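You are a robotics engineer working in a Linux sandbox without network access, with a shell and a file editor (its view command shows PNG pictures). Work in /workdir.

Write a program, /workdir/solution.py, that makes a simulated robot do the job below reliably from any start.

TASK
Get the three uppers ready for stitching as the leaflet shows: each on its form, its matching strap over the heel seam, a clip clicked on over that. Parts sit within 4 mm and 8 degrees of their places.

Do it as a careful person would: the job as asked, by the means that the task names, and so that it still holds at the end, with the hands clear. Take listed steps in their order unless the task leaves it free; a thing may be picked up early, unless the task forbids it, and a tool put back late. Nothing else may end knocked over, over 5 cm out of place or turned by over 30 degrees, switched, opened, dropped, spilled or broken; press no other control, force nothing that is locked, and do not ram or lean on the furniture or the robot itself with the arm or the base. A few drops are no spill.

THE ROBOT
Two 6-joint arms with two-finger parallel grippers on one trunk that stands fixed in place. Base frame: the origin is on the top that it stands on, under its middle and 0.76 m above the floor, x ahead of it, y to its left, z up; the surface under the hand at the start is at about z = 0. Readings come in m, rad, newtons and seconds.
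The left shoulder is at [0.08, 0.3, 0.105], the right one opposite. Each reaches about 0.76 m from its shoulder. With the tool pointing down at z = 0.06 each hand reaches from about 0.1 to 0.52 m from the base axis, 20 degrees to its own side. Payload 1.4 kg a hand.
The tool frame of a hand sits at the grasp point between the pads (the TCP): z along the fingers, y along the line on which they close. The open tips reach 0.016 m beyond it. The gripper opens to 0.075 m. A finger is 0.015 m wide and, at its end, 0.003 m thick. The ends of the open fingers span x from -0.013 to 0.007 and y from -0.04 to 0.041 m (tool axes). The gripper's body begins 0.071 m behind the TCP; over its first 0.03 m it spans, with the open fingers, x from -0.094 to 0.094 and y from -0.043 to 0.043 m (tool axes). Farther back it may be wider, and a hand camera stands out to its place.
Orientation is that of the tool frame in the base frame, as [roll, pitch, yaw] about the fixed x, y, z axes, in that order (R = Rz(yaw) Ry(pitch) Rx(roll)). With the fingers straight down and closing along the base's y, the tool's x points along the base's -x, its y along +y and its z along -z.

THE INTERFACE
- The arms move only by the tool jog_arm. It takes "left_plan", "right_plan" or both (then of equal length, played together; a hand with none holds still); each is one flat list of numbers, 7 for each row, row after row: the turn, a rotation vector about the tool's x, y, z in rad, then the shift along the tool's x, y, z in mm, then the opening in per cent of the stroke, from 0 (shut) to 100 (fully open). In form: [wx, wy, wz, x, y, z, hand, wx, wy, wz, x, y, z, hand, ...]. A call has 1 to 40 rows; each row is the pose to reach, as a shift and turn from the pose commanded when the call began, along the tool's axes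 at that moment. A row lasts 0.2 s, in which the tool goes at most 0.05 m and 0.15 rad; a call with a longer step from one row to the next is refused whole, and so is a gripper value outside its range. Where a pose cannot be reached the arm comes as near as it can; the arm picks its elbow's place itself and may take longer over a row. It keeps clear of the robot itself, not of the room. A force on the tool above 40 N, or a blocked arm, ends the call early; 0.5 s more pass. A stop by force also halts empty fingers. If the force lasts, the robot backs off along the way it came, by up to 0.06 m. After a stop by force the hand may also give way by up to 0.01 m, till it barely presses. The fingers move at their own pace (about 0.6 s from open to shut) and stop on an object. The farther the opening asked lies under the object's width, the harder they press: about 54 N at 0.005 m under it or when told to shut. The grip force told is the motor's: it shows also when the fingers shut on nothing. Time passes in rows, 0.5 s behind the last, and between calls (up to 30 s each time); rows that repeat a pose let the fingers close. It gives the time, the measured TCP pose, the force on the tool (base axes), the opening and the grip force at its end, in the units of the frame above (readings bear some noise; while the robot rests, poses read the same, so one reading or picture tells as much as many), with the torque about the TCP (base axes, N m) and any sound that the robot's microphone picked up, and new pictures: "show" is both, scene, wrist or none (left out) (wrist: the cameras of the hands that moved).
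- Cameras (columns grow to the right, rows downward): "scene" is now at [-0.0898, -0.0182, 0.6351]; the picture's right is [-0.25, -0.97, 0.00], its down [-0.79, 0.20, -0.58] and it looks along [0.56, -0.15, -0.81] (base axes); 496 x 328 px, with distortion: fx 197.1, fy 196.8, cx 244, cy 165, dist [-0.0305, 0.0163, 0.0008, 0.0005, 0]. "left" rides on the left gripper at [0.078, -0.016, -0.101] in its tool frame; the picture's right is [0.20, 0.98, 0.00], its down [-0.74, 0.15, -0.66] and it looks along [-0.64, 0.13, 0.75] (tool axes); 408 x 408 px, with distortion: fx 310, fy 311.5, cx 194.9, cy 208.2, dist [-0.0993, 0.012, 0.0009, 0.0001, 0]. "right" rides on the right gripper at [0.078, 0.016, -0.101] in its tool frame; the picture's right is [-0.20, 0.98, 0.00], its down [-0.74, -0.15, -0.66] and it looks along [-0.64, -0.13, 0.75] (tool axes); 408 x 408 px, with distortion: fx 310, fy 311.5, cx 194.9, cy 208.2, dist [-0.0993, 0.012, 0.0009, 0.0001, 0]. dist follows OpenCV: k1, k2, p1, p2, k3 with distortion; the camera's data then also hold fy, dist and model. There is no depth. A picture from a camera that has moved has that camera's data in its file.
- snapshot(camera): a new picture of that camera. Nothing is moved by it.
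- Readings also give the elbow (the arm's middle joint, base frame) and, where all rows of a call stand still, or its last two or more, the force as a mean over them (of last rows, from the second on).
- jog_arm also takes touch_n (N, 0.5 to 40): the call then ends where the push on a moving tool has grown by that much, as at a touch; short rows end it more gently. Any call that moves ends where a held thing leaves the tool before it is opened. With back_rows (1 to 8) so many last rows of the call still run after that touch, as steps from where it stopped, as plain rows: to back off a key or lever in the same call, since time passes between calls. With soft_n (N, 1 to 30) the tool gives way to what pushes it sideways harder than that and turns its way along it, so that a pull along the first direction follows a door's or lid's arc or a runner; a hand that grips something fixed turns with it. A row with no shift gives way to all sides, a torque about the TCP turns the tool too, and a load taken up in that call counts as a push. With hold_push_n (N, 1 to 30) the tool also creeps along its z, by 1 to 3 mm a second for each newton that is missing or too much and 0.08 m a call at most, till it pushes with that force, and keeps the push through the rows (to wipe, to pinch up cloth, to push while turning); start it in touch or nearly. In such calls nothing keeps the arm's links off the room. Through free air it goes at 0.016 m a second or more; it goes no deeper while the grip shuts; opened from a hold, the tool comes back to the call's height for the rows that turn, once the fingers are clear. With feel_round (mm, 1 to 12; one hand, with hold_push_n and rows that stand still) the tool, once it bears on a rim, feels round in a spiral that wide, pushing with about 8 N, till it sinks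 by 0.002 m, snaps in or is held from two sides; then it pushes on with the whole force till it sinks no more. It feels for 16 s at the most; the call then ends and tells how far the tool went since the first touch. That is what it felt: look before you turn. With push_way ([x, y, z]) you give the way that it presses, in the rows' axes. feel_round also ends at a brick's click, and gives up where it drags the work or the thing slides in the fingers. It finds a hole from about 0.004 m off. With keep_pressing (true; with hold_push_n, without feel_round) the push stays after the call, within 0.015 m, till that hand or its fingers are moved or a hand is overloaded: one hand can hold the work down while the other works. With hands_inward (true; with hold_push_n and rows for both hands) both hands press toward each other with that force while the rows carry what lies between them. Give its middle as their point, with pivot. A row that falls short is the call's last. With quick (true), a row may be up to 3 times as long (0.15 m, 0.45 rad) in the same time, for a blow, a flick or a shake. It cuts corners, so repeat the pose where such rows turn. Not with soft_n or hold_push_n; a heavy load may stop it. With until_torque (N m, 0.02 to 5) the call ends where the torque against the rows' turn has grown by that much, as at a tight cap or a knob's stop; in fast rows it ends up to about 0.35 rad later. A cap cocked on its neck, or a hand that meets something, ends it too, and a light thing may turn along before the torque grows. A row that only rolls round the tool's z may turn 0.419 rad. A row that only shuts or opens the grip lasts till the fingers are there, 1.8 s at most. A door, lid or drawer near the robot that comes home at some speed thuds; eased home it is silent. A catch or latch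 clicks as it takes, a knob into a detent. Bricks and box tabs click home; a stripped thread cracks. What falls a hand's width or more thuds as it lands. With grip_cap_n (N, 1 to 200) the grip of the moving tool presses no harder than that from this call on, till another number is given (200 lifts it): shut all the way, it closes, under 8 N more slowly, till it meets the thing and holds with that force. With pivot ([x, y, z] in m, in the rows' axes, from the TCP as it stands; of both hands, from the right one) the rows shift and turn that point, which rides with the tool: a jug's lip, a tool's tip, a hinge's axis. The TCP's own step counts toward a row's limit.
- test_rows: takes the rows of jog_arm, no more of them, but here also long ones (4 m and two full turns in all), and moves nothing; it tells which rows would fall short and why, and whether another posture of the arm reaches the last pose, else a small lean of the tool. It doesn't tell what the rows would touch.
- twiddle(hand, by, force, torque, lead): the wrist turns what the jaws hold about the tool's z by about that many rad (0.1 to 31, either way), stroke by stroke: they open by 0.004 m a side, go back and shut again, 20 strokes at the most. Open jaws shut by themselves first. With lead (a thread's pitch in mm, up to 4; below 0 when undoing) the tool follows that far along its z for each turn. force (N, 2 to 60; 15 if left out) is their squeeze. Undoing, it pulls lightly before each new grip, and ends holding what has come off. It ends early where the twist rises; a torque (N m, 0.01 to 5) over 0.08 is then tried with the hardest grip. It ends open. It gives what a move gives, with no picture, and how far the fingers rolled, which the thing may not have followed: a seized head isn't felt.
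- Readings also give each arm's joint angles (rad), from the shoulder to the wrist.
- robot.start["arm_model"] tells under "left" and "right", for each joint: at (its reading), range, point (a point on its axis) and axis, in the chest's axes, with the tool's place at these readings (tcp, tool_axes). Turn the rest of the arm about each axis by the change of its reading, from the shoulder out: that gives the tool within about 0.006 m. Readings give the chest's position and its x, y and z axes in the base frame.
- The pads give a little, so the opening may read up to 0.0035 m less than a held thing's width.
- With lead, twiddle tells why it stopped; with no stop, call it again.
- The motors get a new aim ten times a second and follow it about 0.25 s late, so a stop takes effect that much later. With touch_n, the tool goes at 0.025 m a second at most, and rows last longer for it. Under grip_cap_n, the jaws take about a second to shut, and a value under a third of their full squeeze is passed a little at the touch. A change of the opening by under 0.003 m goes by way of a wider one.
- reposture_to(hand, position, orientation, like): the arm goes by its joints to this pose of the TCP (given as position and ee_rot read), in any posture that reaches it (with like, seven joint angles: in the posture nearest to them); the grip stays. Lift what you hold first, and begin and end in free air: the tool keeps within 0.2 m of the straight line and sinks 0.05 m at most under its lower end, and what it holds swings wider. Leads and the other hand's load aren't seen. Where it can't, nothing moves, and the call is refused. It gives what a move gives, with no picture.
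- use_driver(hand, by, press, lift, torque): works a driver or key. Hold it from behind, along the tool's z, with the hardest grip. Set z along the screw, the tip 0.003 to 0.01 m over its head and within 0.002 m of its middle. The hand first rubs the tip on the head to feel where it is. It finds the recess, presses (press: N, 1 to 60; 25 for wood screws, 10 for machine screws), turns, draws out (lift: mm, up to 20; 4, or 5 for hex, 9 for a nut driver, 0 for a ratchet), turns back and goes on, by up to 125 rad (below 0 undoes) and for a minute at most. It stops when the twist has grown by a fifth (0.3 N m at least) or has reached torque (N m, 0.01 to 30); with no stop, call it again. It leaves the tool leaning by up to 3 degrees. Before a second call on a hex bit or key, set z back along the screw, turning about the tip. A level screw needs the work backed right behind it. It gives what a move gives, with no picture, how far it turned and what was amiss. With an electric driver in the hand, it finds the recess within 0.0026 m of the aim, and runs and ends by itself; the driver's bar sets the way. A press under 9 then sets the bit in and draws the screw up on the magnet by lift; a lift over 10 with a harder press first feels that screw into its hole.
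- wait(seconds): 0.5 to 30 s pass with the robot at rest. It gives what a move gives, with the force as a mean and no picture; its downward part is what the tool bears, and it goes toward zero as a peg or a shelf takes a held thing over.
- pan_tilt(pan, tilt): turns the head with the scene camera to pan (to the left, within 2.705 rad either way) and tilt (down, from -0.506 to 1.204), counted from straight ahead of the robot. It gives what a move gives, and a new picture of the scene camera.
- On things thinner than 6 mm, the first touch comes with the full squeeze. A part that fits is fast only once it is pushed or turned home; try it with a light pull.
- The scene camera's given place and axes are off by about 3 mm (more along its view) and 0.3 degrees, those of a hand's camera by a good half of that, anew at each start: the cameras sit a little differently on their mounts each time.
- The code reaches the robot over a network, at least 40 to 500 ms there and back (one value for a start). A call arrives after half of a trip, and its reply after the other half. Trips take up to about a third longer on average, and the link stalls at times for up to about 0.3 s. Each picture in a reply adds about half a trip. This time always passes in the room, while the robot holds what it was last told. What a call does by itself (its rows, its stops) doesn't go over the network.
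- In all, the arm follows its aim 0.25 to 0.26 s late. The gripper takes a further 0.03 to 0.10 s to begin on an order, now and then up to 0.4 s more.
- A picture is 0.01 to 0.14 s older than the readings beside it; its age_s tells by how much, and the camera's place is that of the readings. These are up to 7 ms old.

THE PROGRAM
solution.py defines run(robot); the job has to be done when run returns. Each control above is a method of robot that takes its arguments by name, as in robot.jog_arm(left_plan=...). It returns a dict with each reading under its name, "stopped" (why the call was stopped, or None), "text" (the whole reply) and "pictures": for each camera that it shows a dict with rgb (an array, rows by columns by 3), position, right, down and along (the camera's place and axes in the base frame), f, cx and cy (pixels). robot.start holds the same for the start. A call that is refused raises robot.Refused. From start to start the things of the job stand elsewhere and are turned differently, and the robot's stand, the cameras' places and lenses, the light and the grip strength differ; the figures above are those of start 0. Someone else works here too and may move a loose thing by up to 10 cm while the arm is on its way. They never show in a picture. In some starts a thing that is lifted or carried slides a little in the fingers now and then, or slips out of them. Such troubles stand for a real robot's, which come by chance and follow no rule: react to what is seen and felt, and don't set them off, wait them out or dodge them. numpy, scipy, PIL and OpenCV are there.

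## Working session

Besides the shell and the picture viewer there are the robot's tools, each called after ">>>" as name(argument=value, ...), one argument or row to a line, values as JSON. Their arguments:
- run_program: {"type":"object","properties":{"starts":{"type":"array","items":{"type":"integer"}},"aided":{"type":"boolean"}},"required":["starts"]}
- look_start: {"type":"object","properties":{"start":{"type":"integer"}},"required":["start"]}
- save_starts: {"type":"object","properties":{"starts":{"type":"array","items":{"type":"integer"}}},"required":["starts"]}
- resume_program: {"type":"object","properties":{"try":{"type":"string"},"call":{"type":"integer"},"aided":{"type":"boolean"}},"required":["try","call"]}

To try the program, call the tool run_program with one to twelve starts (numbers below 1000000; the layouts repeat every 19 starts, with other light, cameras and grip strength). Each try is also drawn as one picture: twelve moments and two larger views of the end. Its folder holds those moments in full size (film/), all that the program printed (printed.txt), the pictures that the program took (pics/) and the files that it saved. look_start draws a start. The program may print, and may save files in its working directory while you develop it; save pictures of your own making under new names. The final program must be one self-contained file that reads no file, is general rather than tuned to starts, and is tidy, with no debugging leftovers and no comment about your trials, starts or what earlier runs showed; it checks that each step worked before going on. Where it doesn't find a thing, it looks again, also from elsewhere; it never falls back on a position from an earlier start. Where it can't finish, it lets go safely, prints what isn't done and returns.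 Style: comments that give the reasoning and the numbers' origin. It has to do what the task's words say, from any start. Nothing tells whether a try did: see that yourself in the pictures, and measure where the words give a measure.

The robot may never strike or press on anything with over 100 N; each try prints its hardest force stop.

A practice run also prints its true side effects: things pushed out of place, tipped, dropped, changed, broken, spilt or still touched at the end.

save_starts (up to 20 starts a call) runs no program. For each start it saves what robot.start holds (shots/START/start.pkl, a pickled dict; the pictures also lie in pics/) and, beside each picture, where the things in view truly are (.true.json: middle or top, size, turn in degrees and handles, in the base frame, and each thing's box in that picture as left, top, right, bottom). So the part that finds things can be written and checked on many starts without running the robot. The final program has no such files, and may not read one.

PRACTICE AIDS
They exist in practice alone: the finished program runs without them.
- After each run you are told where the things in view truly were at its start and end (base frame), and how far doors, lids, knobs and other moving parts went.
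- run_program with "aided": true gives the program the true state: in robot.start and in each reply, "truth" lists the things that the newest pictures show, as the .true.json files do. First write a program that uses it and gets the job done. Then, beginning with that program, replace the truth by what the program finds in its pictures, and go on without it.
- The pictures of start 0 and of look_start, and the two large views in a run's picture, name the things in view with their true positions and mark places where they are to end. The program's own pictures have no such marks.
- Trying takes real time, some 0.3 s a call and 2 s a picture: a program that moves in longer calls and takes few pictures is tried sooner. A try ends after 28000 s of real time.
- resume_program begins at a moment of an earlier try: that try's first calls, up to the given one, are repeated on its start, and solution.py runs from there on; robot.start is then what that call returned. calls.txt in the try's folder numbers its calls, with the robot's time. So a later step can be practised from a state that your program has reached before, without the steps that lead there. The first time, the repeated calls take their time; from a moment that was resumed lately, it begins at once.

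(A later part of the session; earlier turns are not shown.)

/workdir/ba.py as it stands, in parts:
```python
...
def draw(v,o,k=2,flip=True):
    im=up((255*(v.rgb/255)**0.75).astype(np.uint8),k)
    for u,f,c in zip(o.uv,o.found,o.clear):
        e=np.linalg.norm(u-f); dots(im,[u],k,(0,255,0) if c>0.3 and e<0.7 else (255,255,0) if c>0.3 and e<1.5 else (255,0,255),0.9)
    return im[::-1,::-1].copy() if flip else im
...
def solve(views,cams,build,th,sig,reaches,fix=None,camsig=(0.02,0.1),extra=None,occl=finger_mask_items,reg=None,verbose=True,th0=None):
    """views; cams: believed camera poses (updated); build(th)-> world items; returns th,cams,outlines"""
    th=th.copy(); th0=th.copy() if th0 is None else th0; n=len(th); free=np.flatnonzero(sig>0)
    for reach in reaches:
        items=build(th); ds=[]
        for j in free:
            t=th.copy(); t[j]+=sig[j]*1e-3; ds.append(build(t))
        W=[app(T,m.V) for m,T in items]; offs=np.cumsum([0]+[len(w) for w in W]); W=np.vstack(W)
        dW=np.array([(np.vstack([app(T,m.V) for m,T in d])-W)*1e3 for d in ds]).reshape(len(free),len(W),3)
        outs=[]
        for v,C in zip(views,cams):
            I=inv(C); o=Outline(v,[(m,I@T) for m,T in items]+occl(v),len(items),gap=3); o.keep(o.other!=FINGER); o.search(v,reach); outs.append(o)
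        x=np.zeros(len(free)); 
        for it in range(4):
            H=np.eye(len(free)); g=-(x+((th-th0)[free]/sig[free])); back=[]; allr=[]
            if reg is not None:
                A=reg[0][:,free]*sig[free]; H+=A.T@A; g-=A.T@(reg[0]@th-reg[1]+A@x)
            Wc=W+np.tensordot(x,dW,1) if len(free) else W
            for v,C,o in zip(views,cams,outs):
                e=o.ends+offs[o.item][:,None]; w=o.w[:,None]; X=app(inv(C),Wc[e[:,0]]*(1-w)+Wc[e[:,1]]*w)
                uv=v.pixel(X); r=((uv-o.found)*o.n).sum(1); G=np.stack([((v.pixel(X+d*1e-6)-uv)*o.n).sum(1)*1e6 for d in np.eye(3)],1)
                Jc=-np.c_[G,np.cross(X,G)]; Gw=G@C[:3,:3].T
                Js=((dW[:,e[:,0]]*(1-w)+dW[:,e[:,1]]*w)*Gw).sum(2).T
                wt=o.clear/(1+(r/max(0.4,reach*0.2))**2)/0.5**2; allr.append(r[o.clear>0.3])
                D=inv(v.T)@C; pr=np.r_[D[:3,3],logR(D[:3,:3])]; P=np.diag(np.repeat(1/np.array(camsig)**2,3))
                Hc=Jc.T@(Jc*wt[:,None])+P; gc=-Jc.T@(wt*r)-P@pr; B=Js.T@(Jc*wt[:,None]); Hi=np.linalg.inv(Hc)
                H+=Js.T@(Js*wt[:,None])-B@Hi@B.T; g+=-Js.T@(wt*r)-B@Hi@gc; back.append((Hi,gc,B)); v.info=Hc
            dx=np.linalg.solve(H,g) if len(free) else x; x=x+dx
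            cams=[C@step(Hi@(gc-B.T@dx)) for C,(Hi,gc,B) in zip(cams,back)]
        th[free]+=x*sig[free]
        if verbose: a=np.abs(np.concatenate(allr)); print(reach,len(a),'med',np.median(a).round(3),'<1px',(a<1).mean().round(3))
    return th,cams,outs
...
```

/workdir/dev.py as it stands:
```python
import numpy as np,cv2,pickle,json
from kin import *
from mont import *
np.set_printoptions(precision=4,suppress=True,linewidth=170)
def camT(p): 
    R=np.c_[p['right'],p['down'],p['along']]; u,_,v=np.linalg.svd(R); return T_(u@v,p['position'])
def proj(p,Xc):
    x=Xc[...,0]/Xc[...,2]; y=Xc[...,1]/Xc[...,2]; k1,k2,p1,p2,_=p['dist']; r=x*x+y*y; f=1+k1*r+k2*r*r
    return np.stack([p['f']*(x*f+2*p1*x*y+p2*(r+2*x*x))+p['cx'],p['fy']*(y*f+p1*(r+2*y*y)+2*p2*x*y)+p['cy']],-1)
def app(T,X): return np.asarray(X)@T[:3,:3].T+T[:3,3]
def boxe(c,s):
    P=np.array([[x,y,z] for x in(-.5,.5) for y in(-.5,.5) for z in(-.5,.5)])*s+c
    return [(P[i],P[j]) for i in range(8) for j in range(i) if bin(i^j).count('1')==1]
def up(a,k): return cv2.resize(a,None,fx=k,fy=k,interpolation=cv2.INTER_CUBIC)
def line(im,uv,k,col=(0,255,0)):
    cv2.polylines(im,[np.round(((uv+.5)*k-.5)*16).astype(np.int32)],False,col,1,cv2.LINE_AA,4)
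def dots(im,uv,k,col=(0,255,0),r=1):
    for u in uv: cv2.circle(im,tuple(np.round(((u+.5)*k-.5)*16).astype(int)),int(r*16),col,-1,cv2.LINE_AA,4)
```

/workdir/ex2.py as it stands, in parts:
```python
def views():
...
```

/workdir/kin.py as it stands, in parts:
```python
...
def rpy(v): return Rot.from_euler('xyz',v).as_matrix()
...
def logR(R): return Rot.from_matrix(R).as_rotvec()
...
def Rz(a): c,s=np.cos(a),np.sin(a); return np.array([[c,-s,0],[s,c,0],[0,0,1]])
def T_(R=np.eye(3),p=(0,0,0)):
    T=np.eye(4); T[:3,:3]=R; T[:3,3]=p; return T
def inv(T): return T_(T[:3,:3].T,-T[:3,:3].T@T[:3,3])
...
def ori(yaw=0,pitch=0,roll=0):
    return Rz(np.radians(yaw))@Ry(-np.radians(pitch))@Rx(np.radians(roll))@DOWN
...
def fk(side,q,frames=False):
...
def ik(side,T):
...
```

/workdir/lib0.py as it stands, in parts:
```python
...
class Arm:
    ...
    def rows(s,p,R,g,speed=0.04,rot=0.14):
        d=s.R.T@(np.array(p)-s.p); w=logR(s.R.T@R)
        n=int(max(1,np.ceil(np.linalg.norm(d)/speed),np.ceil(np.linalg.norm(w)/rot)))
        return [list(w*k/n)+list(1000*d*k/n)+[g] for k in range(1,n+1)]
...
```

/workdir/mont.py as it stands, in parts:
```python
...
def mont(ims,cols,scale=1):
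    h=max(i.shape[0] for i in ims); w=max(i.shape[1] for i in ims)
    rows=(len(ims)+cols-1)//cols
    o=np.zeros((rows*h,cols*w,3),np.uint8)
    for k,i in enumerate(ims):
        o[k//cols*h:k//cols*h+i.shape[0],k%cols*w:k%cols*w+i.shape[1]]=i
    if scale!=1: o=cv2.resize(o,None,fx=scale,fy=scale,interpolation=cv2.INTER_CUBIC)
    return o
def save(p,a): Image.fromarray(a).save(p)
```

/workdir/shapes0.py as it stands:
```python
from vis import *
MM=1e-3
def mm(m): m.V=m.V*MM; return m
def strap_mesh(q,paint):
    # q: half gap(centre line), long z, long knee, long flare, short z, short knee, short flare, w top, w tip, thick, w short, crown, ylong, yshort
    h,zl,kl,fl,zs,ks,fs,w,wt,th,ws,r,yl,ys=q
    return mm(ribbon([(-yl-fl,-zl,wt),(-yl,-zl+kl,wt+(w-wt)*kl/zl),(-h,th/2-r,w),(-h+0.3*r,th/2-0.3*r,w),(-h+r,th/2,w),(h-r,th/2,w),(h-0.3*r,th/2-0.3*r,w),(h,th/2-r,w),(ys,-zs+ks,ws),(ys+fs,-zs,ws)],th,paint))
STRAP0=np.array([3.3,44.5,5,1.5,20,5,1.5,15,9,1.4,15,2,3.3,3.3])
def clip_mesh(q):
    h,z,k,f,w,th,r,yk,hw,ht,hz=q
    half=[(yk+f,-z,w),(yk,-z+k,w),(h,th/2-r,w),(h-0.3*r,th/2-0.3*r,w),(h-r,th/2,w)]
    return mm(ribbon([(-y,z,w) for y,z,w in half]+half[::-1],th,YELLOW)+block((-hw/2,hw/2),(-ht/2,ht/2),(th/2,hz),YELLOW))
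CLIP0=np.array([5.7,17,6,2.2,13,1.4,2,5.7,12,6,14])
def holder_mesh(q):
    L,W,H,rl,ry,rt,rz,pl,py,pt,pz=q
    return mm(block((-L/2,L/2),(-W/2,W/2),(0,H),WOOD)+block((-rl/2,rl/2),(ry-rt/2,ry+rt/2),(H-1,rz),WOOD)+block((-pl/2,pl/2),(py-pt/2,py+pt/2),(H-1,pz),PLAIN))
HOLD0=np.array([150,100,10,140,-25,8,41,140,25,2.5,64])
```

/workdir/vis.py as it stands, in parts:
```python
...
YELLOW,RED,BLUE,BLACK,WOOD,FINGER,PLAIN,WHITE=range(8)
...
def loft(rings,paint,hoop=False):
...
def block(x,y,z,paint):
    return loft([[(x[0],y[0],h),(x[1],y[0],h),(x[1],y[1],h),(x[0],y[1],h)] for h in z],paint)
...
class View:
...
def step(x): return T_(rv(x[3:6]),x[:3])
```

View /workdir/v/a.png

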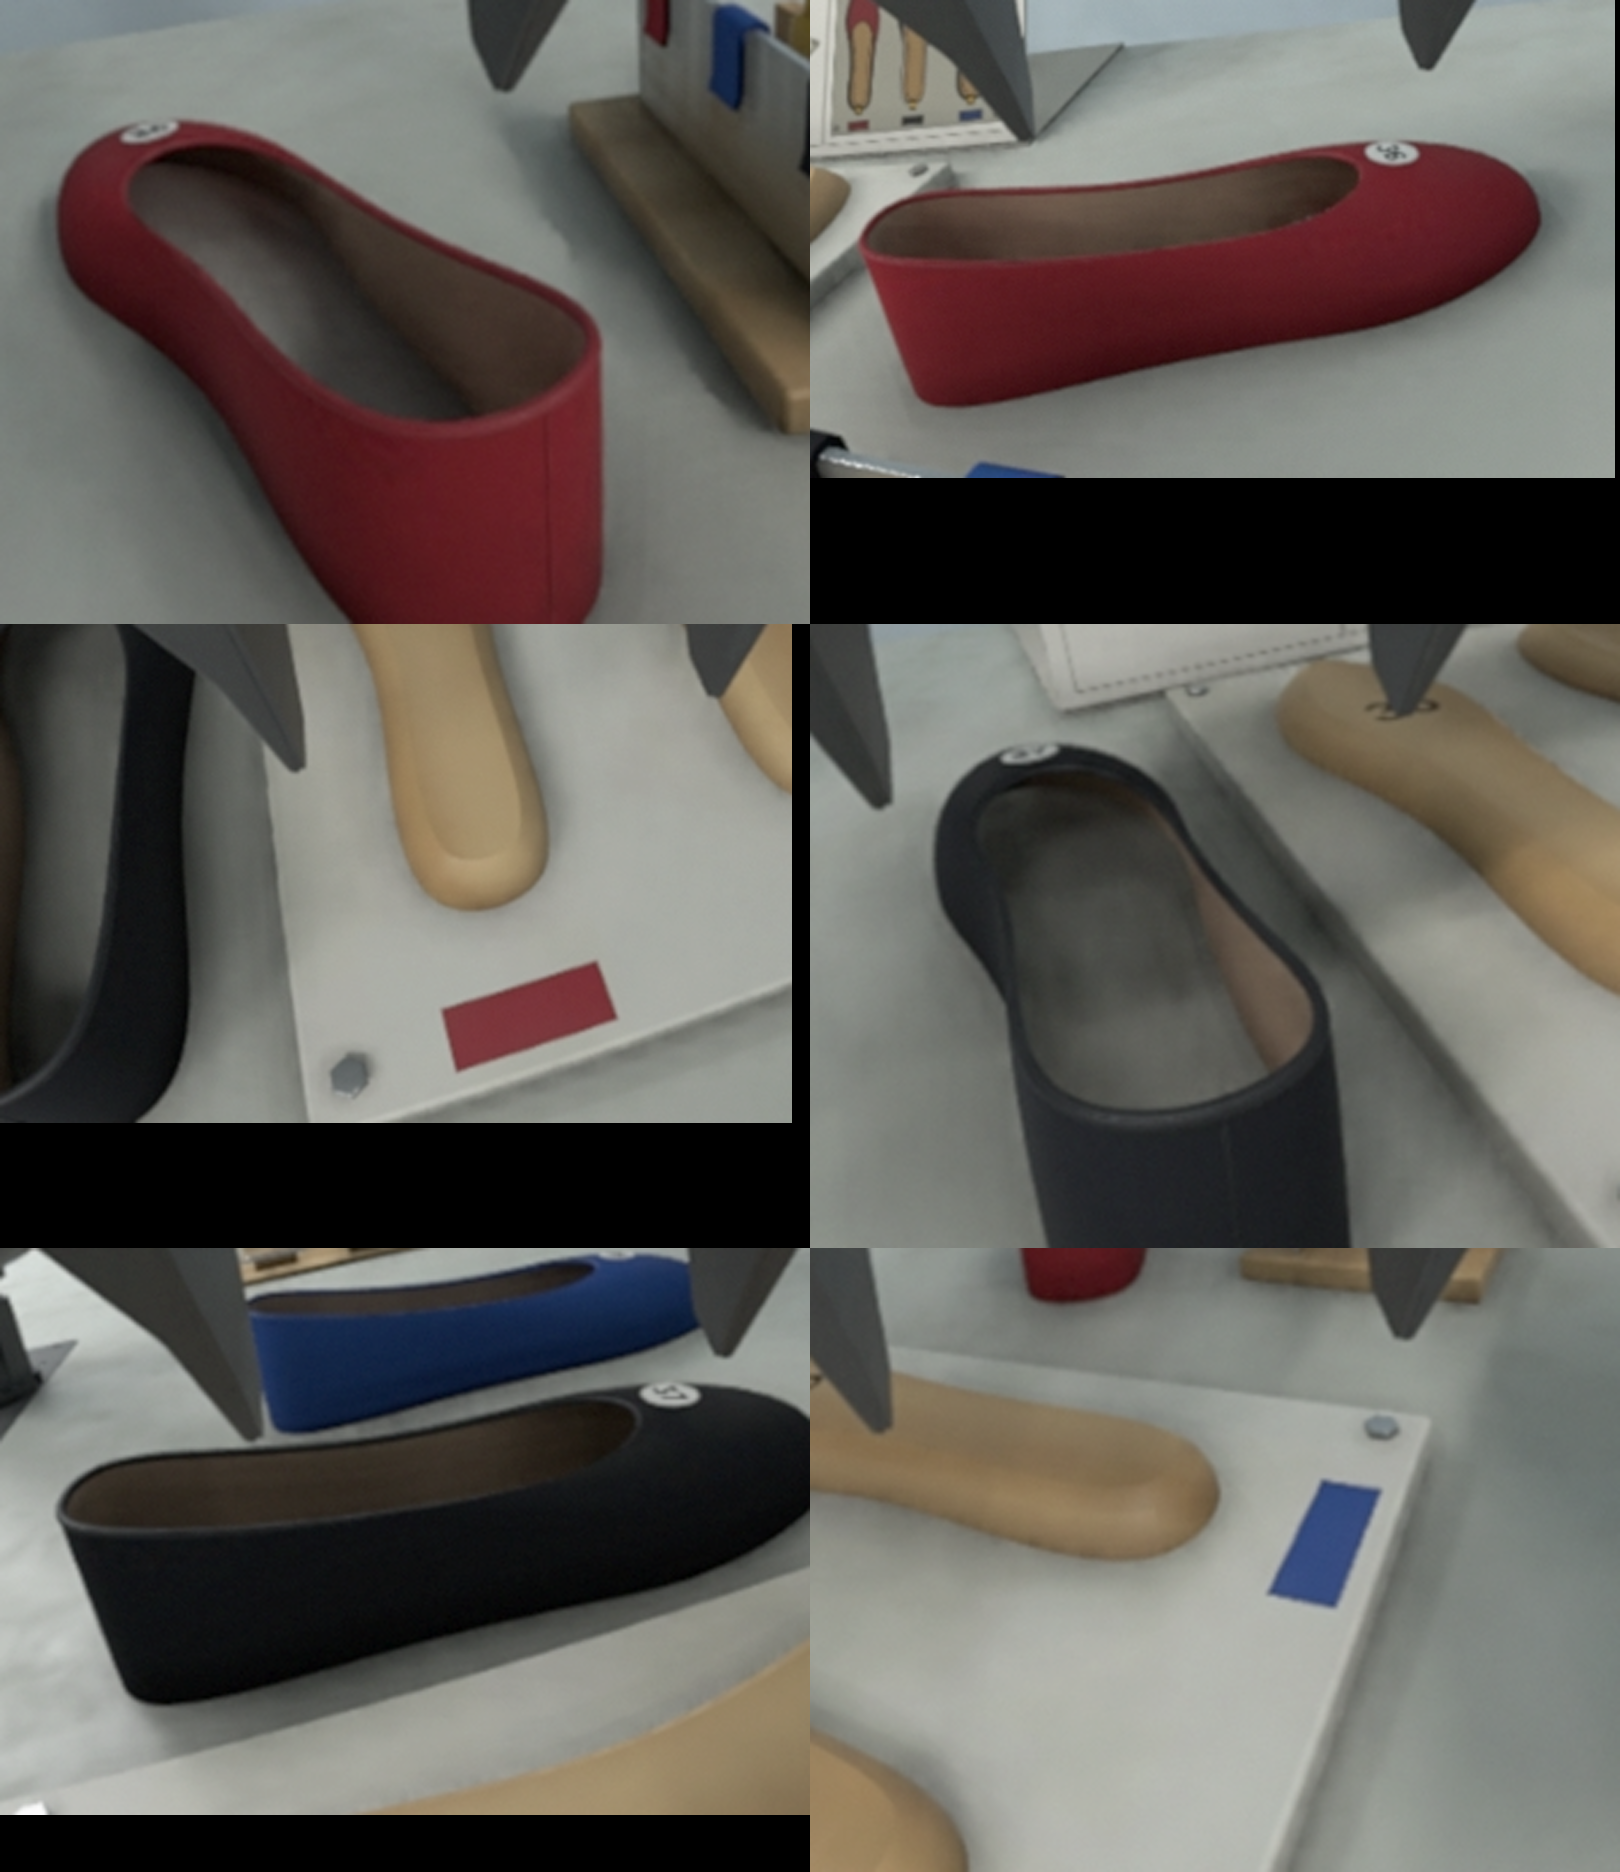

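```bash
cd /workdir; cat > shapes1.py <<'E'
from shapes0 import *
from scipy.interpolate import CubicSpline
_B={}
def around(table,per=4):
    k=len(table)
    if (k,per) not in _B: _B[k,per]=CubicSpline(np.arange(k+1),np.vstack([np.eye(k),np.eye(k)[:1]]),bc_type='periodic')(np.arange(k*per)/per)
    return _B[k,per]@table
def outward(P):
    t=np.roll(P,-1,0)-np.roll(P,1,0); return np.c_[t[:,1],-t[:,0]]/np.hypot(t[:,0],t[:,1])[:,None]
SCALE={RED:231.7/238.3,BLACK:1.,BLUE:245/238.3}
def upper_mesh(tab,g,paint):
    t=around(tab); foot=t[:,:2]; rim=t[:,2:5]; n=outward(foot); m=outward(rim); z=lambda P,h: np.c_[P,np.broadcast_to(h,len(P))]
    ctl=[z(foot,0),z(foot+n*t[:,5:6],t[:,6]),z(rim[:,:2]+m*t[:,7:8],rim[:,2]-t[:,8]),rim]
    bez=lambda v: (1-v)**3*ctl[0]+3*v*(1-v)**2*ctl[1]+3*v*v*(1-v)*ctl[2]+v**3*ctl[3]
    wall,crown,lip=g
    rings=[bez(v) for v in(0,0.15,0.3,0.5,0.7,0.85,1)]
    rings+=[rim+z(-m*wall*0.3,crown),rim+z(-m*wall*0.7,crown),rim+z(-m*wall,0),rim+z(-m*wall,-lip),bez(0.5)+z(-n*wall,-2),bez(0)+z(-n*wall,0)]
    me=loft(rings,[paint]*10+[PLAIN]*2+[paint],hoop=True); me.V=me.V*MM*SCALE[paint]; return me
half=[(0,-119),(17,-112),(26,-95),(27,-65),(28,-25),(35,15),(39,50),(32,87),(17,111),(0,119)]
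hrim=[(0,-118,55),(16,-111,55),(24,-95,53),(24,-70,49),(23,-40,44),(24,-10,39),(24,18,36),(19,40,33),(10,51,33),(0,54,33)]
hc=[(0,18,0,18),(0,18,0,18),(0,18,1,18),(0,17,1,16),(0,16,3,13),(0,16,6,8),(0,16,9,4),(0,16,18,2),(0,15,26,1),(0,15,30,1)]
t=np.c_[half,hrim,hc].astype(float); m=t[-2:0:-1].copy(); m[:,[0,2]]*=-1
UP0=np.vstack([t,m]); UG0=np.array([3.,1,1.5])
FORM0=UP0[:,:2]-outward(UP0[:,:2])*4; FG0=np.array([0,8,2,14,7,19,0.])
def form_mesh(tab,g,scale):
    P=around(tab,3); n=outward(P); h=1+g[6]*P[:,1]/1000
    return mm(loft([np.c_[P*scale-n*i,z*h] for i,z in [(0,0),g[0:2],g[2:4],g[4:6]]],WOOD))
def board_items(b,ftab,fg):
    pitch,H,ty,tw,tl,tx,heel=b[:7]; it=[]
    for k,c in enumerate([RED,BLACK,BLUE]):
        x=(k-1)*pitch
        it.append((form_mesh(ftab,fg,SCALE[c]),T_(p=np.array([x,heel*(SCALE[c]-1),H])*MM)))
        it.append((mm(block((x+tx-tw/2,x+tx+tw/2),(ty-tl/2,ty+tl/2),(H-0.1,H+0.1),c)),np.eye(4)))
    return it
B0=np.array([114,10,-142,45,16,0,119.])
E
cat > fit_up.py <<'E'
from ba import *
from shapes1 import *
log=pickle.load(open('runs/004_start0/log.pkl','rb'))
hth,hc=pickle.load(open('holder_fit.pkl','rb'))
idx=list(range(8,47)); views=[View(log[i]['r']['pictures']['right']) for i in idx]
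DQ=np.radians([-0.9,0.6,-0.3,0.3,-1.9,3.5])
def guess(r,v):
    M=T_(rpy(r['right_ee_rot']),r['right_position']); return fk('right',ik('right',M)[0]+DQ)@inv(M)@v.T
cams=[guess(log[i]['r'],v) for i,v in zip(idx,views)]
H=T_(Rz(np.radians(-94)),(0.228,-0.579,0)); t=hth; hq,sq,cq,e=t[:11],t[11:25],t[25:36],t[36:]
hold=[(holder_mesh(hq),H)]
for k,c in enumerate([BLACK,BLUE,RED]):
    hold.append((strap_mesh(sq,c),H@T_(p=np.array([(k-1)*47.4,hq[8],hq[10]])*MM))); hold.append((clip_mesh(cq),H@T_(p=np.array([(k-1)*47.4,hq[4],hq[6]])*MM)))
def pl(p): return T_(Rz(np.radians(p[2])),(p[0]*MM,p[1]*MM,0))
parts=dict(up=UP0,ug=UG0,form=FORM0,fg=FG0,b=B0,pose=np.array([[389,-581,-158.],[319,6,-88],[364,168,-85],[348,-221,-90]]))
def pack(d): return np.concatenate([np.ravel(np.broadcast_to(d[k],parts[k].shape)) for k in parts]).astype(float)
def unpack(t):
    d={};i=0
    for k,v in parts.items(): d[k]=t[i:i+v.size].reshape(v.shape); i+=v.size
    return d
def build(t):
    d=unpack(t); B=pl(d['pose'][3])
    return [(upper_mesh(d['up'],d['ug'],c),pl(p)) for c,p in zip([RED,BLACK,BLUE],d['pose'])]+[(m,B@T) for m,T in board_items(d['b'],d['form'],d['fg'])]+hold
th0=pack(parts)
def smooth_reg():
    I=unpack(np.arange(len(th0))); rows=[]
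    for tab,ws in [(I['up'],[1,1,1,1,1,1.5,2,2,2]),(I['form'],[1,1])]:
        for c,w in enumerate(ws):
            for k in range(len(tab)):
                r=np.zeros(len(th0)); r[tab[k,c]]=-2; r[tab[k-1,c]]=1; r[tab[(k+1)%len(tab),c]]=1; rows.append(r/w/1.5)
    A=np.array(rows); return A,A@th0
if __name__=='__main__':
    sig=pack(dict(up=[3,3,3,3,3,2,3,3,3],ug=0.5,form=3,fg=[1,2,2,2,2,3,1],b=[2,1,4,4,2,1,30],pose=[[.3,.3,.3]]*3+[[5,5,2]]))
    th,cams,outs=solve(views,cams,build,th0,sig,[10,8,8,6,6],camsig=(0.0005,0.003),reg=smooth_reg())
    th,cams,outs=solve(views,cams,build,th,sig,[5,4,4,3,3,2,2],camsig=(0.02,0.1),reg=smooth_reg(),th0=th0)
    pickle.dump((th,cams),open('up_fit.pkl','wb'))
    for k,v in unpack(th).items(): print(k); print(v.round(1))
    save('v/a.png',mont([draw(views[i-8],outs[i-8],2)[300:] for i in(14,19,22,29,42,45,34,37)],2))
    for i,v,C in zip(idx,views,cams):
        r=log[i]['r']; M=T_(rpy(r['right_ee_rot']),r['right_position']); Tt=C@inv(v.T)@M
        print(i,ik('right',M)[0].round(2),((Tt[:3,3]-M[:3,3])*1000).round(1),np.degrees(ik('right',Tt)[0]-ik('right',M)[0]).round(2))
E
sed -i 's/I=inv(C); o=Outline(v,\[(m,I@T) for m,T in items\]+occl(v),len(items),gap=3); o.keep(o.other!=FINGER)/I=inv(C); o=Outline(v,[(m,I@T) for m,T in items]+occl(v),len(items),gap=3); o.keep(o.other!=FINGER)/; s/D=inv(v.T)@C; pr/D=inv(v.C0)@C; pr/; s/^    th=th.copy(); th0=/    for v,C in zip(views,cams): v.C0=getattr(v,"C0",C)\n    th=th.copy(); th0=/' ba.py; time python3 fit_up.py
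```

```text
10 19004 med 0.247 <1px 0.905
8 19877 med 0.193 <1px 0.939
8 19850 med 0.185 <1px 0.943
6 19769 med 0.178 <1px 0.946
6 19766 med 0.174 <1px 0.946
5 19661 med 0.161 <1px 0.952
4 19681 med 0.154 <1px 0.952
4 19653 med 0.152 <1px 0.953
3 19624 med 0.145 <1px 0.953
3 19557 med 0.145 <1px 0.954
2 19558 med 0.135 <1px 0.957
2 19522 med 0.134 <1px 0.957
up
[[  -1.3 -119.8   -2.  -120.2   55.2    0.4   18.1   -0.6   17.8]
 [  16.2 -113.5   15.  -114.2   55.    -0.1   18.1   -0.1   17.7]
 [  24.9  -95.8   22.6  -97.1   51.9   -0.4   18.     1.8   17.8]
 [  26.9  -65.6   24.   -71.7   45.6   -0.3   16.9    1.3   15.9]
 [  28.3  -25.6   24.3  -41.2   39.8   -0.4   15.7    2.5   13.1]
 [  33.9   14.6   25.5  -11.1   36.3   -0.7   15.3    3.5    8.8]
 [  37.6   49.2   24.8   16.2   34.6   -0.1   15.5    6.9    5.1]
 [  28.9   85.5   18.1   37.1   34.8    0.1   15.8   17.     3.8]
 [  12.6  110.1    7.7   47.5   35.9    0.7   16.7   27.     1.9]
 [  -5.8  118.9   -3.    50.6   36.     1.1   19.    32.4    0.5]
 [ -22.7  112.5  -12.9   47.8   36.     1.3   18.    27.     1. ]
 [ -36.8   88.6  -23.3   37.8   35.6    0.4   15.    16.     2.8]
 [ -41.8   51.7  -27.9   17.8   34.8   -0.1   14.9    5.7    3.6]
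 [ -33.8   16.8  -25.7   -9.6   36.8   -0.8   15.1    2.     8. ]
 [ -26.4  -23.7  -24.7  -39.4   40.5   -0.4   15.7    1.1   13. ]
 [ -28.5  -64.5  -26.6  -70.7   45.9   -0.    16.9    0.6   16. ]
 [ -28.1  -95.5  -26.   -97.1   51.8    0.1   18.     0.8   18. ]
 [ -19.1 -113.5  -18.7 -114.    54.9    0.4   18.1   -0.2   17.9]]
ug
[2.3 0.9 1.3]
form
[[  -1.4 -114.7]
 [  14.3 -110.3]
 [  22.6  -94.8]
 [  24.7  -65.8]
 [  26.2  -25.6]
 [  31.9   15. ]
 [  35.6   48.6]
 [  26.7   83.8]
 [  11.3  106.3]
 [  -3.6  113.9]
 [ -17.1  108.5]
 [ -30.2   86.2]
 [ -35.2   50.9]
 [ -27.5   17.6]
 [ -20.6  -22.4]
 [ -22.7  -62.9]
 [ -22.8  -92.7]
 [ -15.9 -108.9]]
fg
[ 0.6  3.4  3.3  8.9 10.6 15.4 -0.9]
b
[ 115.3   12.1 -144.7   43.8   15.8    0.1  113. ]
pose
[[ 387.7 -581.3 -157.6]
 [ 319.2    6.7  -87.9]
 [ 363.6  169.1  -85.3]
 [ 342.7 -228.4  -89.9]]
8 [-1.17 -0.14  2.    0.93 -0.25 -0.6 ] [ 2.4  2.8 -2.2] [-1.12  0.78 -0.13  0.24 -2.31  3.35]
9 [-0.93  0.28  1.54  1.31 -0.   -0.92] [-0.4  2.6 -2.1] [-1.12  0.57 -0.46  0.43 -2.03  3.2 ]
10 [-1.26  0.04  1.81  1.16 -0.4  -1.22] [ 1.4  2.6 -1.9] [-1.03  1.13 -0.54  0.68 -2.28  3.1 ]
11 [-0.91  0.22  1.62  1.29 -0.   -1.42] [-1.9  1.8 -2.3] [-1.28  0.76 -0.74  0.65 -2.18  3.03]
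12 [-0.91  0.15  1.71  1.28  0.   -1.95] [-2.3  1.2 -3.2] [-1.23  0.84 -0.63  0.52 -2.28  2.98]
13 [-0.65  0.53  1.05  1.44  0.11  0.74] [ 1.8 -0.2 -1.3] [-0.85  0.32 -0.09  0.24 -1.66  3.52]
14 [-0.4   0.14  1.75  0.9   0.5   0.91] [ 1.2  0.3 -3.5] [-0.9  -0.06  0.53 -0.33 -1.8   3.32]
15 [-0.68  0.45  1.16  1.35  0.03  0.1 ] [ 1.9  2.8 -1.2] [-0.58  0.42 -0.31  0.48 -1.58  3.51]
16 [-0.65 -0.13  2.05  0.61  0.08  0.11] [ 0.8  1.7 -2.8] [-1.22  0.35  0.12  0.08 -2.17  3.49]
17 [-0.74  0.48  1.11  1.4  -0.09 -0.56] [ 0.1  2.8 -1.7] [-0.94  0.43 -0.26  0.39 -2.12  3.34]
18 [-0.96  0.02  1.88  0.79 -0.41 -0.69] [ 1.2  3.4 -1.6] [-0.85  0.79 -0.32  0.42 -2.12  3.65]
19 [-1.07  0.44  1.32  1.33 -0.6  -1.49] [ 0.9  2.  -1. ] [-0.64  1.48 -1.43  1.28 -2.1   3.35]
20 [ 0.46 -0.11  1.69  1.46  0.14  0.97] [-2.9  0.9 -0.6] [-0.37 -0.78  0.86  0.24 -0.67  4.02]
21 [ 0.79 -0.26  1.92  1.36  0.41  1.29] [-3.2 -0.5 -1.8] [-0.17 -0.63  0.77  0.57 -0.61  4.3 ]
22 [ 0.33 -0.1   1.66  1.49  0.03  0.33] [-4.5  2.7  0.1] [-0.22 -0.9   0.82  0.15 -0.69  3.98]
23 [ 0.57 -0.58  2.12  1.24  0.23  0.53] [-4.7  0.8 -1.9] [-0.47 -1.06  0.79  0.45 -0.76  3.76]
24 [ 0.26 -0.12  1.69  1.49 -0.02 -0.26] [-5.5  2.7  0.1] [-0.28 -0.77  0.63  0.21 -0.74  3.88]
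25 [ 0.03 -0.61  2.13  1.23 -0.2  -0.46] [-5.2  3.1 -0.9] [-0.98 -0.88  0.6   0.38 -1.26  3.34]
26 [ 0.07 -0.16  1.74  1.46 -0.15 -0.96] [-5.8  1.1 -0.6] [-1.05 -0.6   0.59  0.18 -1.3   3.48]
27 [-0.27 -0.31  1.95  1.38 -0.42 -1.29] [-4.3  2.8  0.3] [-1.1  -0.21  0.25  0.51 -1.6   3.06]
28 [ 0.65 -0.06  1.9   1.3  -0.    1.69] [-0.5 -1.  -0.3] [-0.45 -0.49  0.63  0.38 -0.7   4.04]
29 [ 0.69  0.04  1.8   1.3  -0.    0.7 ] [-3.3  0.3 -0.8] [-0.26 -0.68  0.98  0.06 -0.37  4.21]
30 [ 1.21 -0.35  2.18  1.12  0.48  1.16] [-3.2 -2.2 -3.5] [ 0.02 -0.4   0.87  0.63 -0.39  4.34]
31 [ 0.8   0.06  1.78  1.3   0.   -0.25] [-6.3 -0.4 -1.2] [-0.01 -0.49  0.84  0.05 -0.4   4.18]
32 [ 0.53 -0.64  2.36  0.96 -0.25 -0.46] [-6.7 -0.1 -1.3] [-0.44 -0.68  0.5   0.67 -0.78  3.59]
33 [ 0.85 -0.01  1.85  1.3  -0.01 -1.07] [-5.9 -4.2 -1.1] [-0.44 -0.36  0.57  0.37 -0.68  4.02]
34 [ 0.26 -0.12  2.    1.31 -0.51 -1.67] [-4.7 -1.8  1.1] [-0.75 -0.09  0.02  0.69 -0.9   3.41]
35 [-0.35 -0.28  2.08  1.34 -0.    1.39] [2.  0.6 0.4] [-0.8   0.09  0.07  0.31 -1.23  3.44]
36 [-0.29 -0.21  2.03  1.32 -0.    0.59] [0.7 2.1 0.6] [-1.18 -0.25  0.23  0.22 -1.33  3.35]
37 [ 0.49 -0.61  2.3   1.34  0.5   1.33] [-1.9  0.1 -1.6] [-1.17 -0.96  0.58  0.27 -1.13  3.19]
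38 [-0.17 -0.2   2.02  1.32  0.01 -0.17] [-2.3  3.4 -0.7] [-1.17 -0.65  0.61 -0.09 -1.45  3.09]
39 [-0.51 -0.92  2.31  1.29 -0.25 -0.45] [-1.6  4.2 -0.4] [-3.36 -0.81  0.4   0.64 -2.84  1.61]
40 [-0.08 -0.28  2.08  1.33 -0.   -1.12] [-5.   2.1 -1.7] [-1.23 -0.68  0.62 -0.15 -1.52  3.29]
41 [0.94 0.39 1.25 1.4  0.14 0.93] [-3.5 -0.2 -2.4] [-0.03 -0.39  1.11  0.16 -0.38  4.21]
42 [1.24 0.13 1.74 1.05 0.57 1.17] [-2.4 -1.9 -5.1] [-0.06 -0.04  0.97  0.32 -0.38  4.15]
43 [0.88 0.3  1.38 1.29 0.02 0.09] [-6.4 -0.5 -2.4] [ 0.19 -0.63  1.37 -0.16 -0.1   4.22]
44 [ 0.92 -0.27  2.16  0.65  0.08  0.11] [-4.9 -1.9 -3.4] [-0.27 -0.41  0.77  0.42 -0.49  3.62]
45 [ 0.8   0.34  1.32  1.35 -0.11 -0.76] [-7.  -1.7 -1.9] [ 0.13 -0.43  1.01 -0.01 -0.22  4.25]
46 [ 0.52 -0.01  1.91  0.91 -0.51 -0.96] [-3.6 -2.4 -0.1] [-0.82  0.82 -0.89  1.78 -1.17  2.41]
real	1m27.227s
user	2m2.233s
sys	0m8.717s
```

View /workdir/v/a.png

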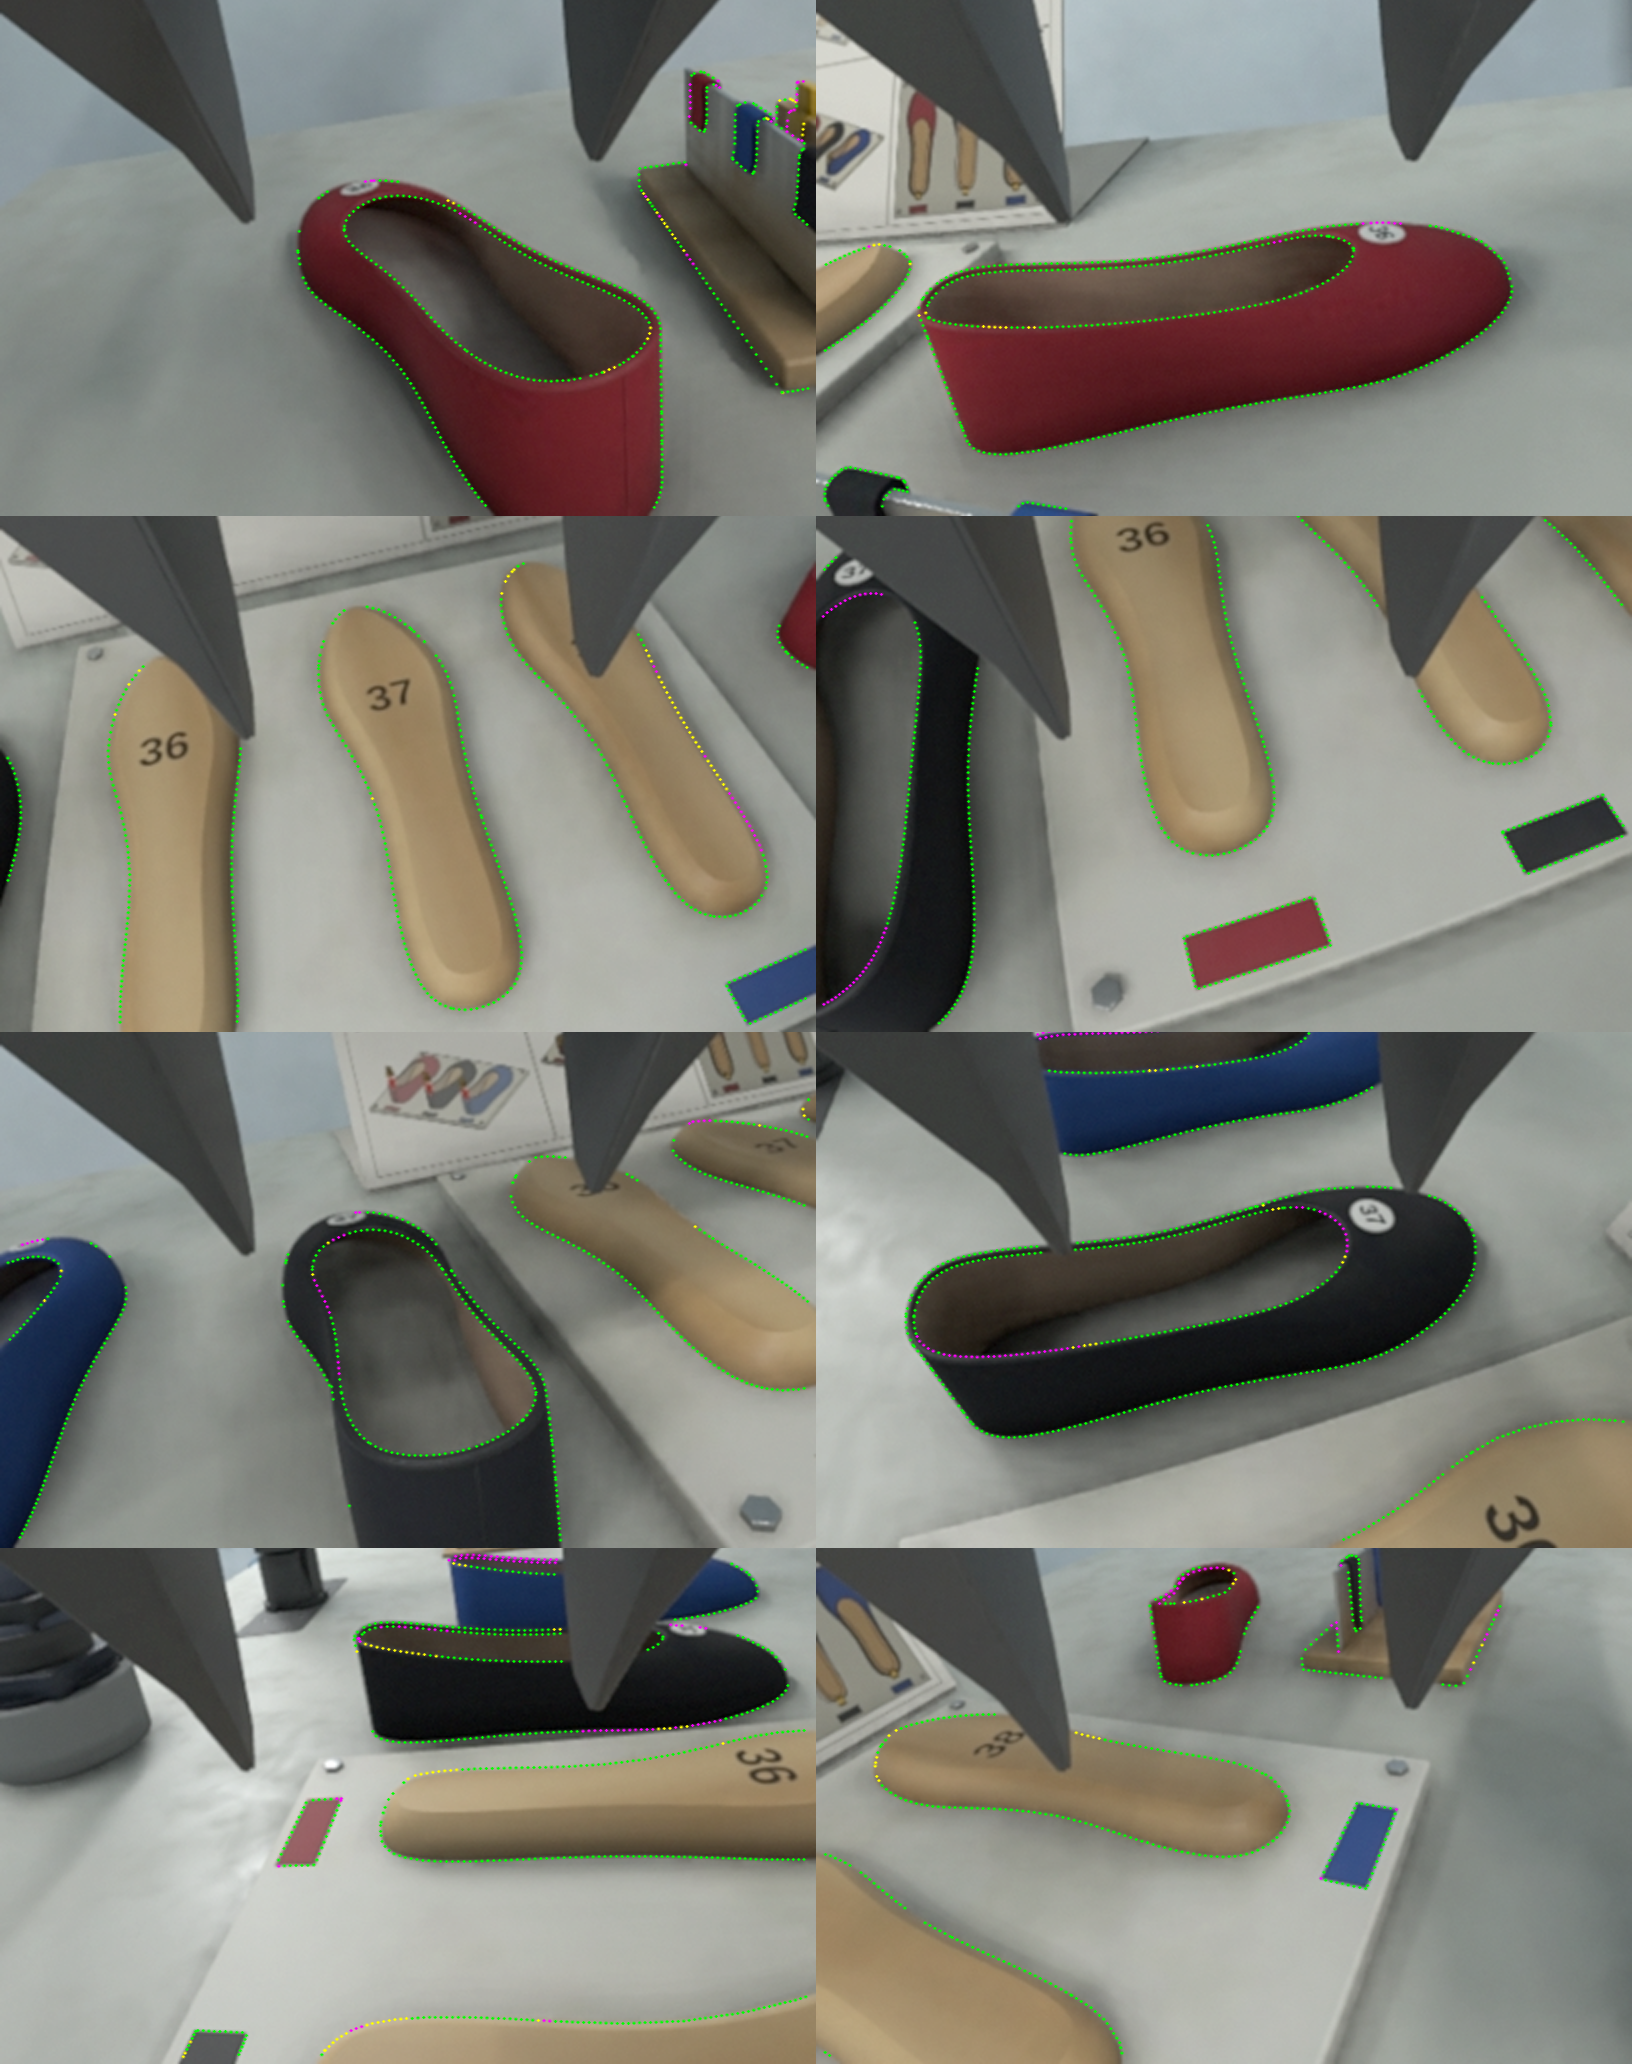

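```bash
cd /workdir
cat > errmodel.py <<'E'
from fit_up import *
from scipy.optimize import least_squares
th,cams=pickle.load(open('up_fit.pkl','rb'))
_,cams,outs=solve(views,cams,build,th,th*0,[2],verbose=False)
MOUNT=T_(np.c_[[-0.2025,0.9793,0],np.cross([-0.6426,-0.1329,0.7546],[-0.2025,0.9793,0]),[-0.6426,-0.1329,0.7546]],(0.0778,0.016,-0.1007))
def grav(q):
    T,F=fk('right',q,True); pts=[(app(F[1][0],[0,0,0.13]),1.4,1),(app(F[2][0],[-0.05,0,0.12]),1.0,2),(app(F[3][0],[0,0,0.05]),0.45,3),(app(F[4][0],[0,0,0.03]),0.4,4),(app(F[5][0],[0.015,0,0.08]),0.7,5)]
    return np.array([sum(np.cross(p-A[:3,3],[0,0,-9.81*m])@A[:3,a] for p,m,l in pts if l>=j) for j,(A,a) in enumerate(F)])
D=[]
for i,v,C in zip(idx,views,cams):
    r=log[i]['r']; q=ik('right',T_(rpy(r['right_ee_rot']),r['right_position']))[0]; qc=ik('right',log[i]['cmd'])[0]
    cov=np.linalg.inv(v.info)*9+np.diag([0.0003**2]*3+[0.001**2]*3)
    if i!=39: D.append((q,C,np.linalg.cholesky(np.linalg.inv(cov)).T,grav(q),np.sign(qc-q),qc-q))
def res(x,use,raw=False):
    out=[]
    for q,C,W,g,sg,_ in D:
        Tt=step(np.r_[x[24:27],x[27:29],0])@fk('right',q+x[:6]+use[0]*x[12:18]*g+use[1]*x[18:24]*sg); P=Tt@MOUNT@step(x[6:12]); E=inv(C)@P
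        if raw: Tm=C@inv(MOUNT@step(x[6:12])); out.append(np.r_[(Tm[:3,3]-Tt[:3,3])*1000,np.degrees(logR(Tm[:3,:3]@Tt[:3,:3].T))])
        else: out.append(W@np.r_[E[:3,3],logR(E[:3,:3])])
    if raw: return np.array(out)
    return np.r_[np.concatenate(out),x/np.r_[[0.06]*6,[0.0015]*3,[0.004]*3,[0.01]*6,[0.01]*6,[use[2]*0.003+1e-7]*3,[use[2]*0.01+1e-7]*2]]
for use in [(0,0,0),(1,0,0),(0,1,0),(1,1,0),(1,1,1)]:
    s=least_squares(res,np.zeros(29),args=(use,),x_scale=1e-3); x=s.x
    print(use,round(s.cost),'rms',res(x,use,True).std(0).round(2)); print('  off',np.degrees(x[:6]).round(2),'mount',(x[6:9]*1e3).round(1),np.degrees(x[9:12]).round(2),'sag',np.degrees(x[12:18]).round(2),'lash',np.degrees(x[18:24]).round(2),(x[24:]*1e3).round(1))
print('grav range',np.array([d[3] for d in D]).min(0),np.array([d[3] for d in D]).max(0))
print(np.degrees([d[5] for d in D]).round(2)[:20])
E
OMP_NUM_THREADS=1 python3 errmodel.py; python3 -c "
from kin import *
def rng(p,yaw):
    ok=[ph for ph in range(-50,51,5) if all(ik('right',T_(ori(yaw,ph),(p[0],p[1],z)))[1]>0.06 for z in (0.07,0.12))]
    return f'{ok[0]}..{ok[-1]}' if ok else '-'
for bx in (0.29,0.35):
  for y in (-0.06,-0.12,-0.2,-0.3,-0.4,-0.48): print('heel',round(bx-0.12,2),y,rng((bx-0.12,y),-90),rng((bx-0.12,y),90))
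for x,y,yw in [(.228,-.579,-94),(.262,-.675,-61),(.175,-.524,-93),(.164,-.55,-52),(.158,-.515,-118),(.194,-.609,-127),(.132,-.508,-80),(.258,-.583,-117),(.23,-.521,-68)]:
    print('hold',x,y,yw,[(rng(p,yw),rng(p,yw+180)) for p in [np.array([x,y,0])+Rz(np.radians(yw))@[k*0.047,0.025,0] for k in (-1,1)]])
"
```

```text
(0, 0, 0) 1390 rms [1.7  0.87 0.77 0.46 0.19 0.21]
  off [-0.45  0.39 -0.13  0.59 -1.13  3.72] mount [-1.4 -1.2  0.4] [-0.46  0.01  0.12] sag [-0. -0. -0.  0.  0.  0.] lash [-0. -0.  0.  0. -0.  0.] [ 0. -0. -0.  0. -0.]
(1, 0, 0) 1317 rms [1.64 0.85 0.75 0.45 0.18 0.21]
  off [-0.46  0.22 -1.42  0.87 -1.13  3.71] mount [-1.4 -2.4  1.5] [-0.48  0.01  0.12] sag [-0.    0.02  0.19  0.3   0.24 -0.03] lash [-0.  0. -0.  0.  0. -0.] [ 0. -0. -0.  0. -0.]
(0, 1, 0) 1322 rms [1.66 0.85 0.75 0.46 0.19 0.19]
  off [-0.44  0.42 -0.04  0.5  -1.13  3.73] mount [-1.4 -0.9  0.1] [-0.47  0.01  0.12] sag [-0. -0.  0. -0.  0. -0.] lash [-0.08 -0.06 -0.06  0.02  0.    0.03] [ 0. -0. -0.  0. -0.]
(1, 1, 0) 1277 rms [1.62 0.81 0.74 0.44 0.18 0.19]
  off [-0.46  0.25 -1.16  0.76 -1.13  3.72] mount [-1.4 -1.9  1.1] [-0.49  0.01  0.12] sag [ 0.    0.02  0.16  0.23  0.26 -0.03] lash [-0.07 -0.05 -0.04  0.02  0.    0.03] [ 0. -0. -0.  0. -0.]
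(1, 1, 1) 133 rms [0.64 0.48 0.43 0.13 0.15 0.17]
  off [-0.26  0.52 -1.48  0.87 -1.3   4.  ] mount [-0.2 -1.3  0.8] [-0.14 -0.04  0.  ] sag [ 0.    0.03  0.22  0.15  0.54 -0.01] lash [-0.06  0.    0.03  0.01  0.01  0.02] [  2.6  -3.5  -3.   -1.7 -15.2]
grav range [ 0.      0.396   4.9428 -0.1016 -0.2744 -0.0008] [0.     9.2646 5.9681 0.8735 0.2934 0.0011]
[[-0.34 -0.41  0.19  0.01 -0.56 -0.26]
 [-0.07  0.62 -0.2   0.1   0.25 -0.45]
 [-0.39 -0.1   0.48 -0.5  -0.59 -0.6 ]
 [ 0.06 -0.2   0.68 -0.24  0.2  -0.46]
 [-0.21 -0.48  0.74 -0.41 -0.18 -0.54]
 [ 0.24  0.49 -0.99  0.84  0.42  0.6 ]
 [ 0.12 -0.78  0.77 -0.62  0.21 -0.03]
 [-0.29  0.59 -0.92  0.77 -0.49 -0.34]
 [ 0.15  0.   -0.13  0.03  0.08  0.39]
 [-0.08  0.14 -0.1   0.16 -0.25  0.01]
 [ 0.11 -0.9   1.17 -0.9  -0.1   0.2 ]
 [-0.06  0.53  0.13 -0.17 -0.37 -0.27]
 [ 0.33  0.29 -0.25  0.23  0.42  0.47]
 [ 0.68 -0.11  0.07  0.13  0.63  1.02]
 [-0.21  0.49 -0.62  0.31 -0.31 -0.29]
 [-0.16 -0.13  0.4  -0.86 -0.03 -0.36]
 [-0.63  0.56 -0.97  0.62 -0.39 -0.64]
 [-0.45 -0.44  0.47 -0.1  -0.29 -0.29]
 [ 0.34  0.47 -0.61  0.38  0.35 -0.19]
 [-0.38 -0.31  0.3  -0.18 -0.39 -0.61]]
heel 0.17 -0.06 - -10..50
heel 0.17 -0.12 -50..-45 -15..50
heel 0.17 -0.2 -50..-5 -15..50
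heel 0.17 -0.3 - -
heel 0.17 -0.4 -15..50 -50..-5
heel 0.17 -0.48 -15..50 -50..-45
heel 0.23 -0.06 - -10..50
heel 0.23 -0.12 -50..-25 -15..50
heel 0.23 -0.2 -50..5 -20..50
heel 0.23 -0.3 -35..25 -35..25
heel 0.23 -0.4 -20..50 -50..5
heel 0.23 -0.48 -15..50 -50..-25
hold 0.228 -0.579 -94 [('-10..50', '-'), ('0..50', '-')]
hold 0.262 -0.675 -61 [('5..50', '-'), ('15..50', '-')]
hold 0.175 -0.524 -93 [('-15..50', '-50..-25'), ('-5..50', '-')]
hold 0.164 -0.55 -52 [('-10..50', '-'), ('-5..50', '-')]
hold 0.158 -0.515 -118 [('-20..50', '-50..10'), ('-10..50', '-50..-25')]
hold 0.194 -0.609 -127 [('-10..50', '-50..15'), ('0..50', '-50..-10')]
hold 0.132 -0.508 -80 [('-15..50', '-50..-50'), ('-10..50', '-')]
hold 0.258 -0.583 -117 [('-10..50', '-50..15'), ('0..50', '-50..-10')]
hold 0.23 -0.521 -68 [('-10..50', '-'), ('0..50', '-')]
```

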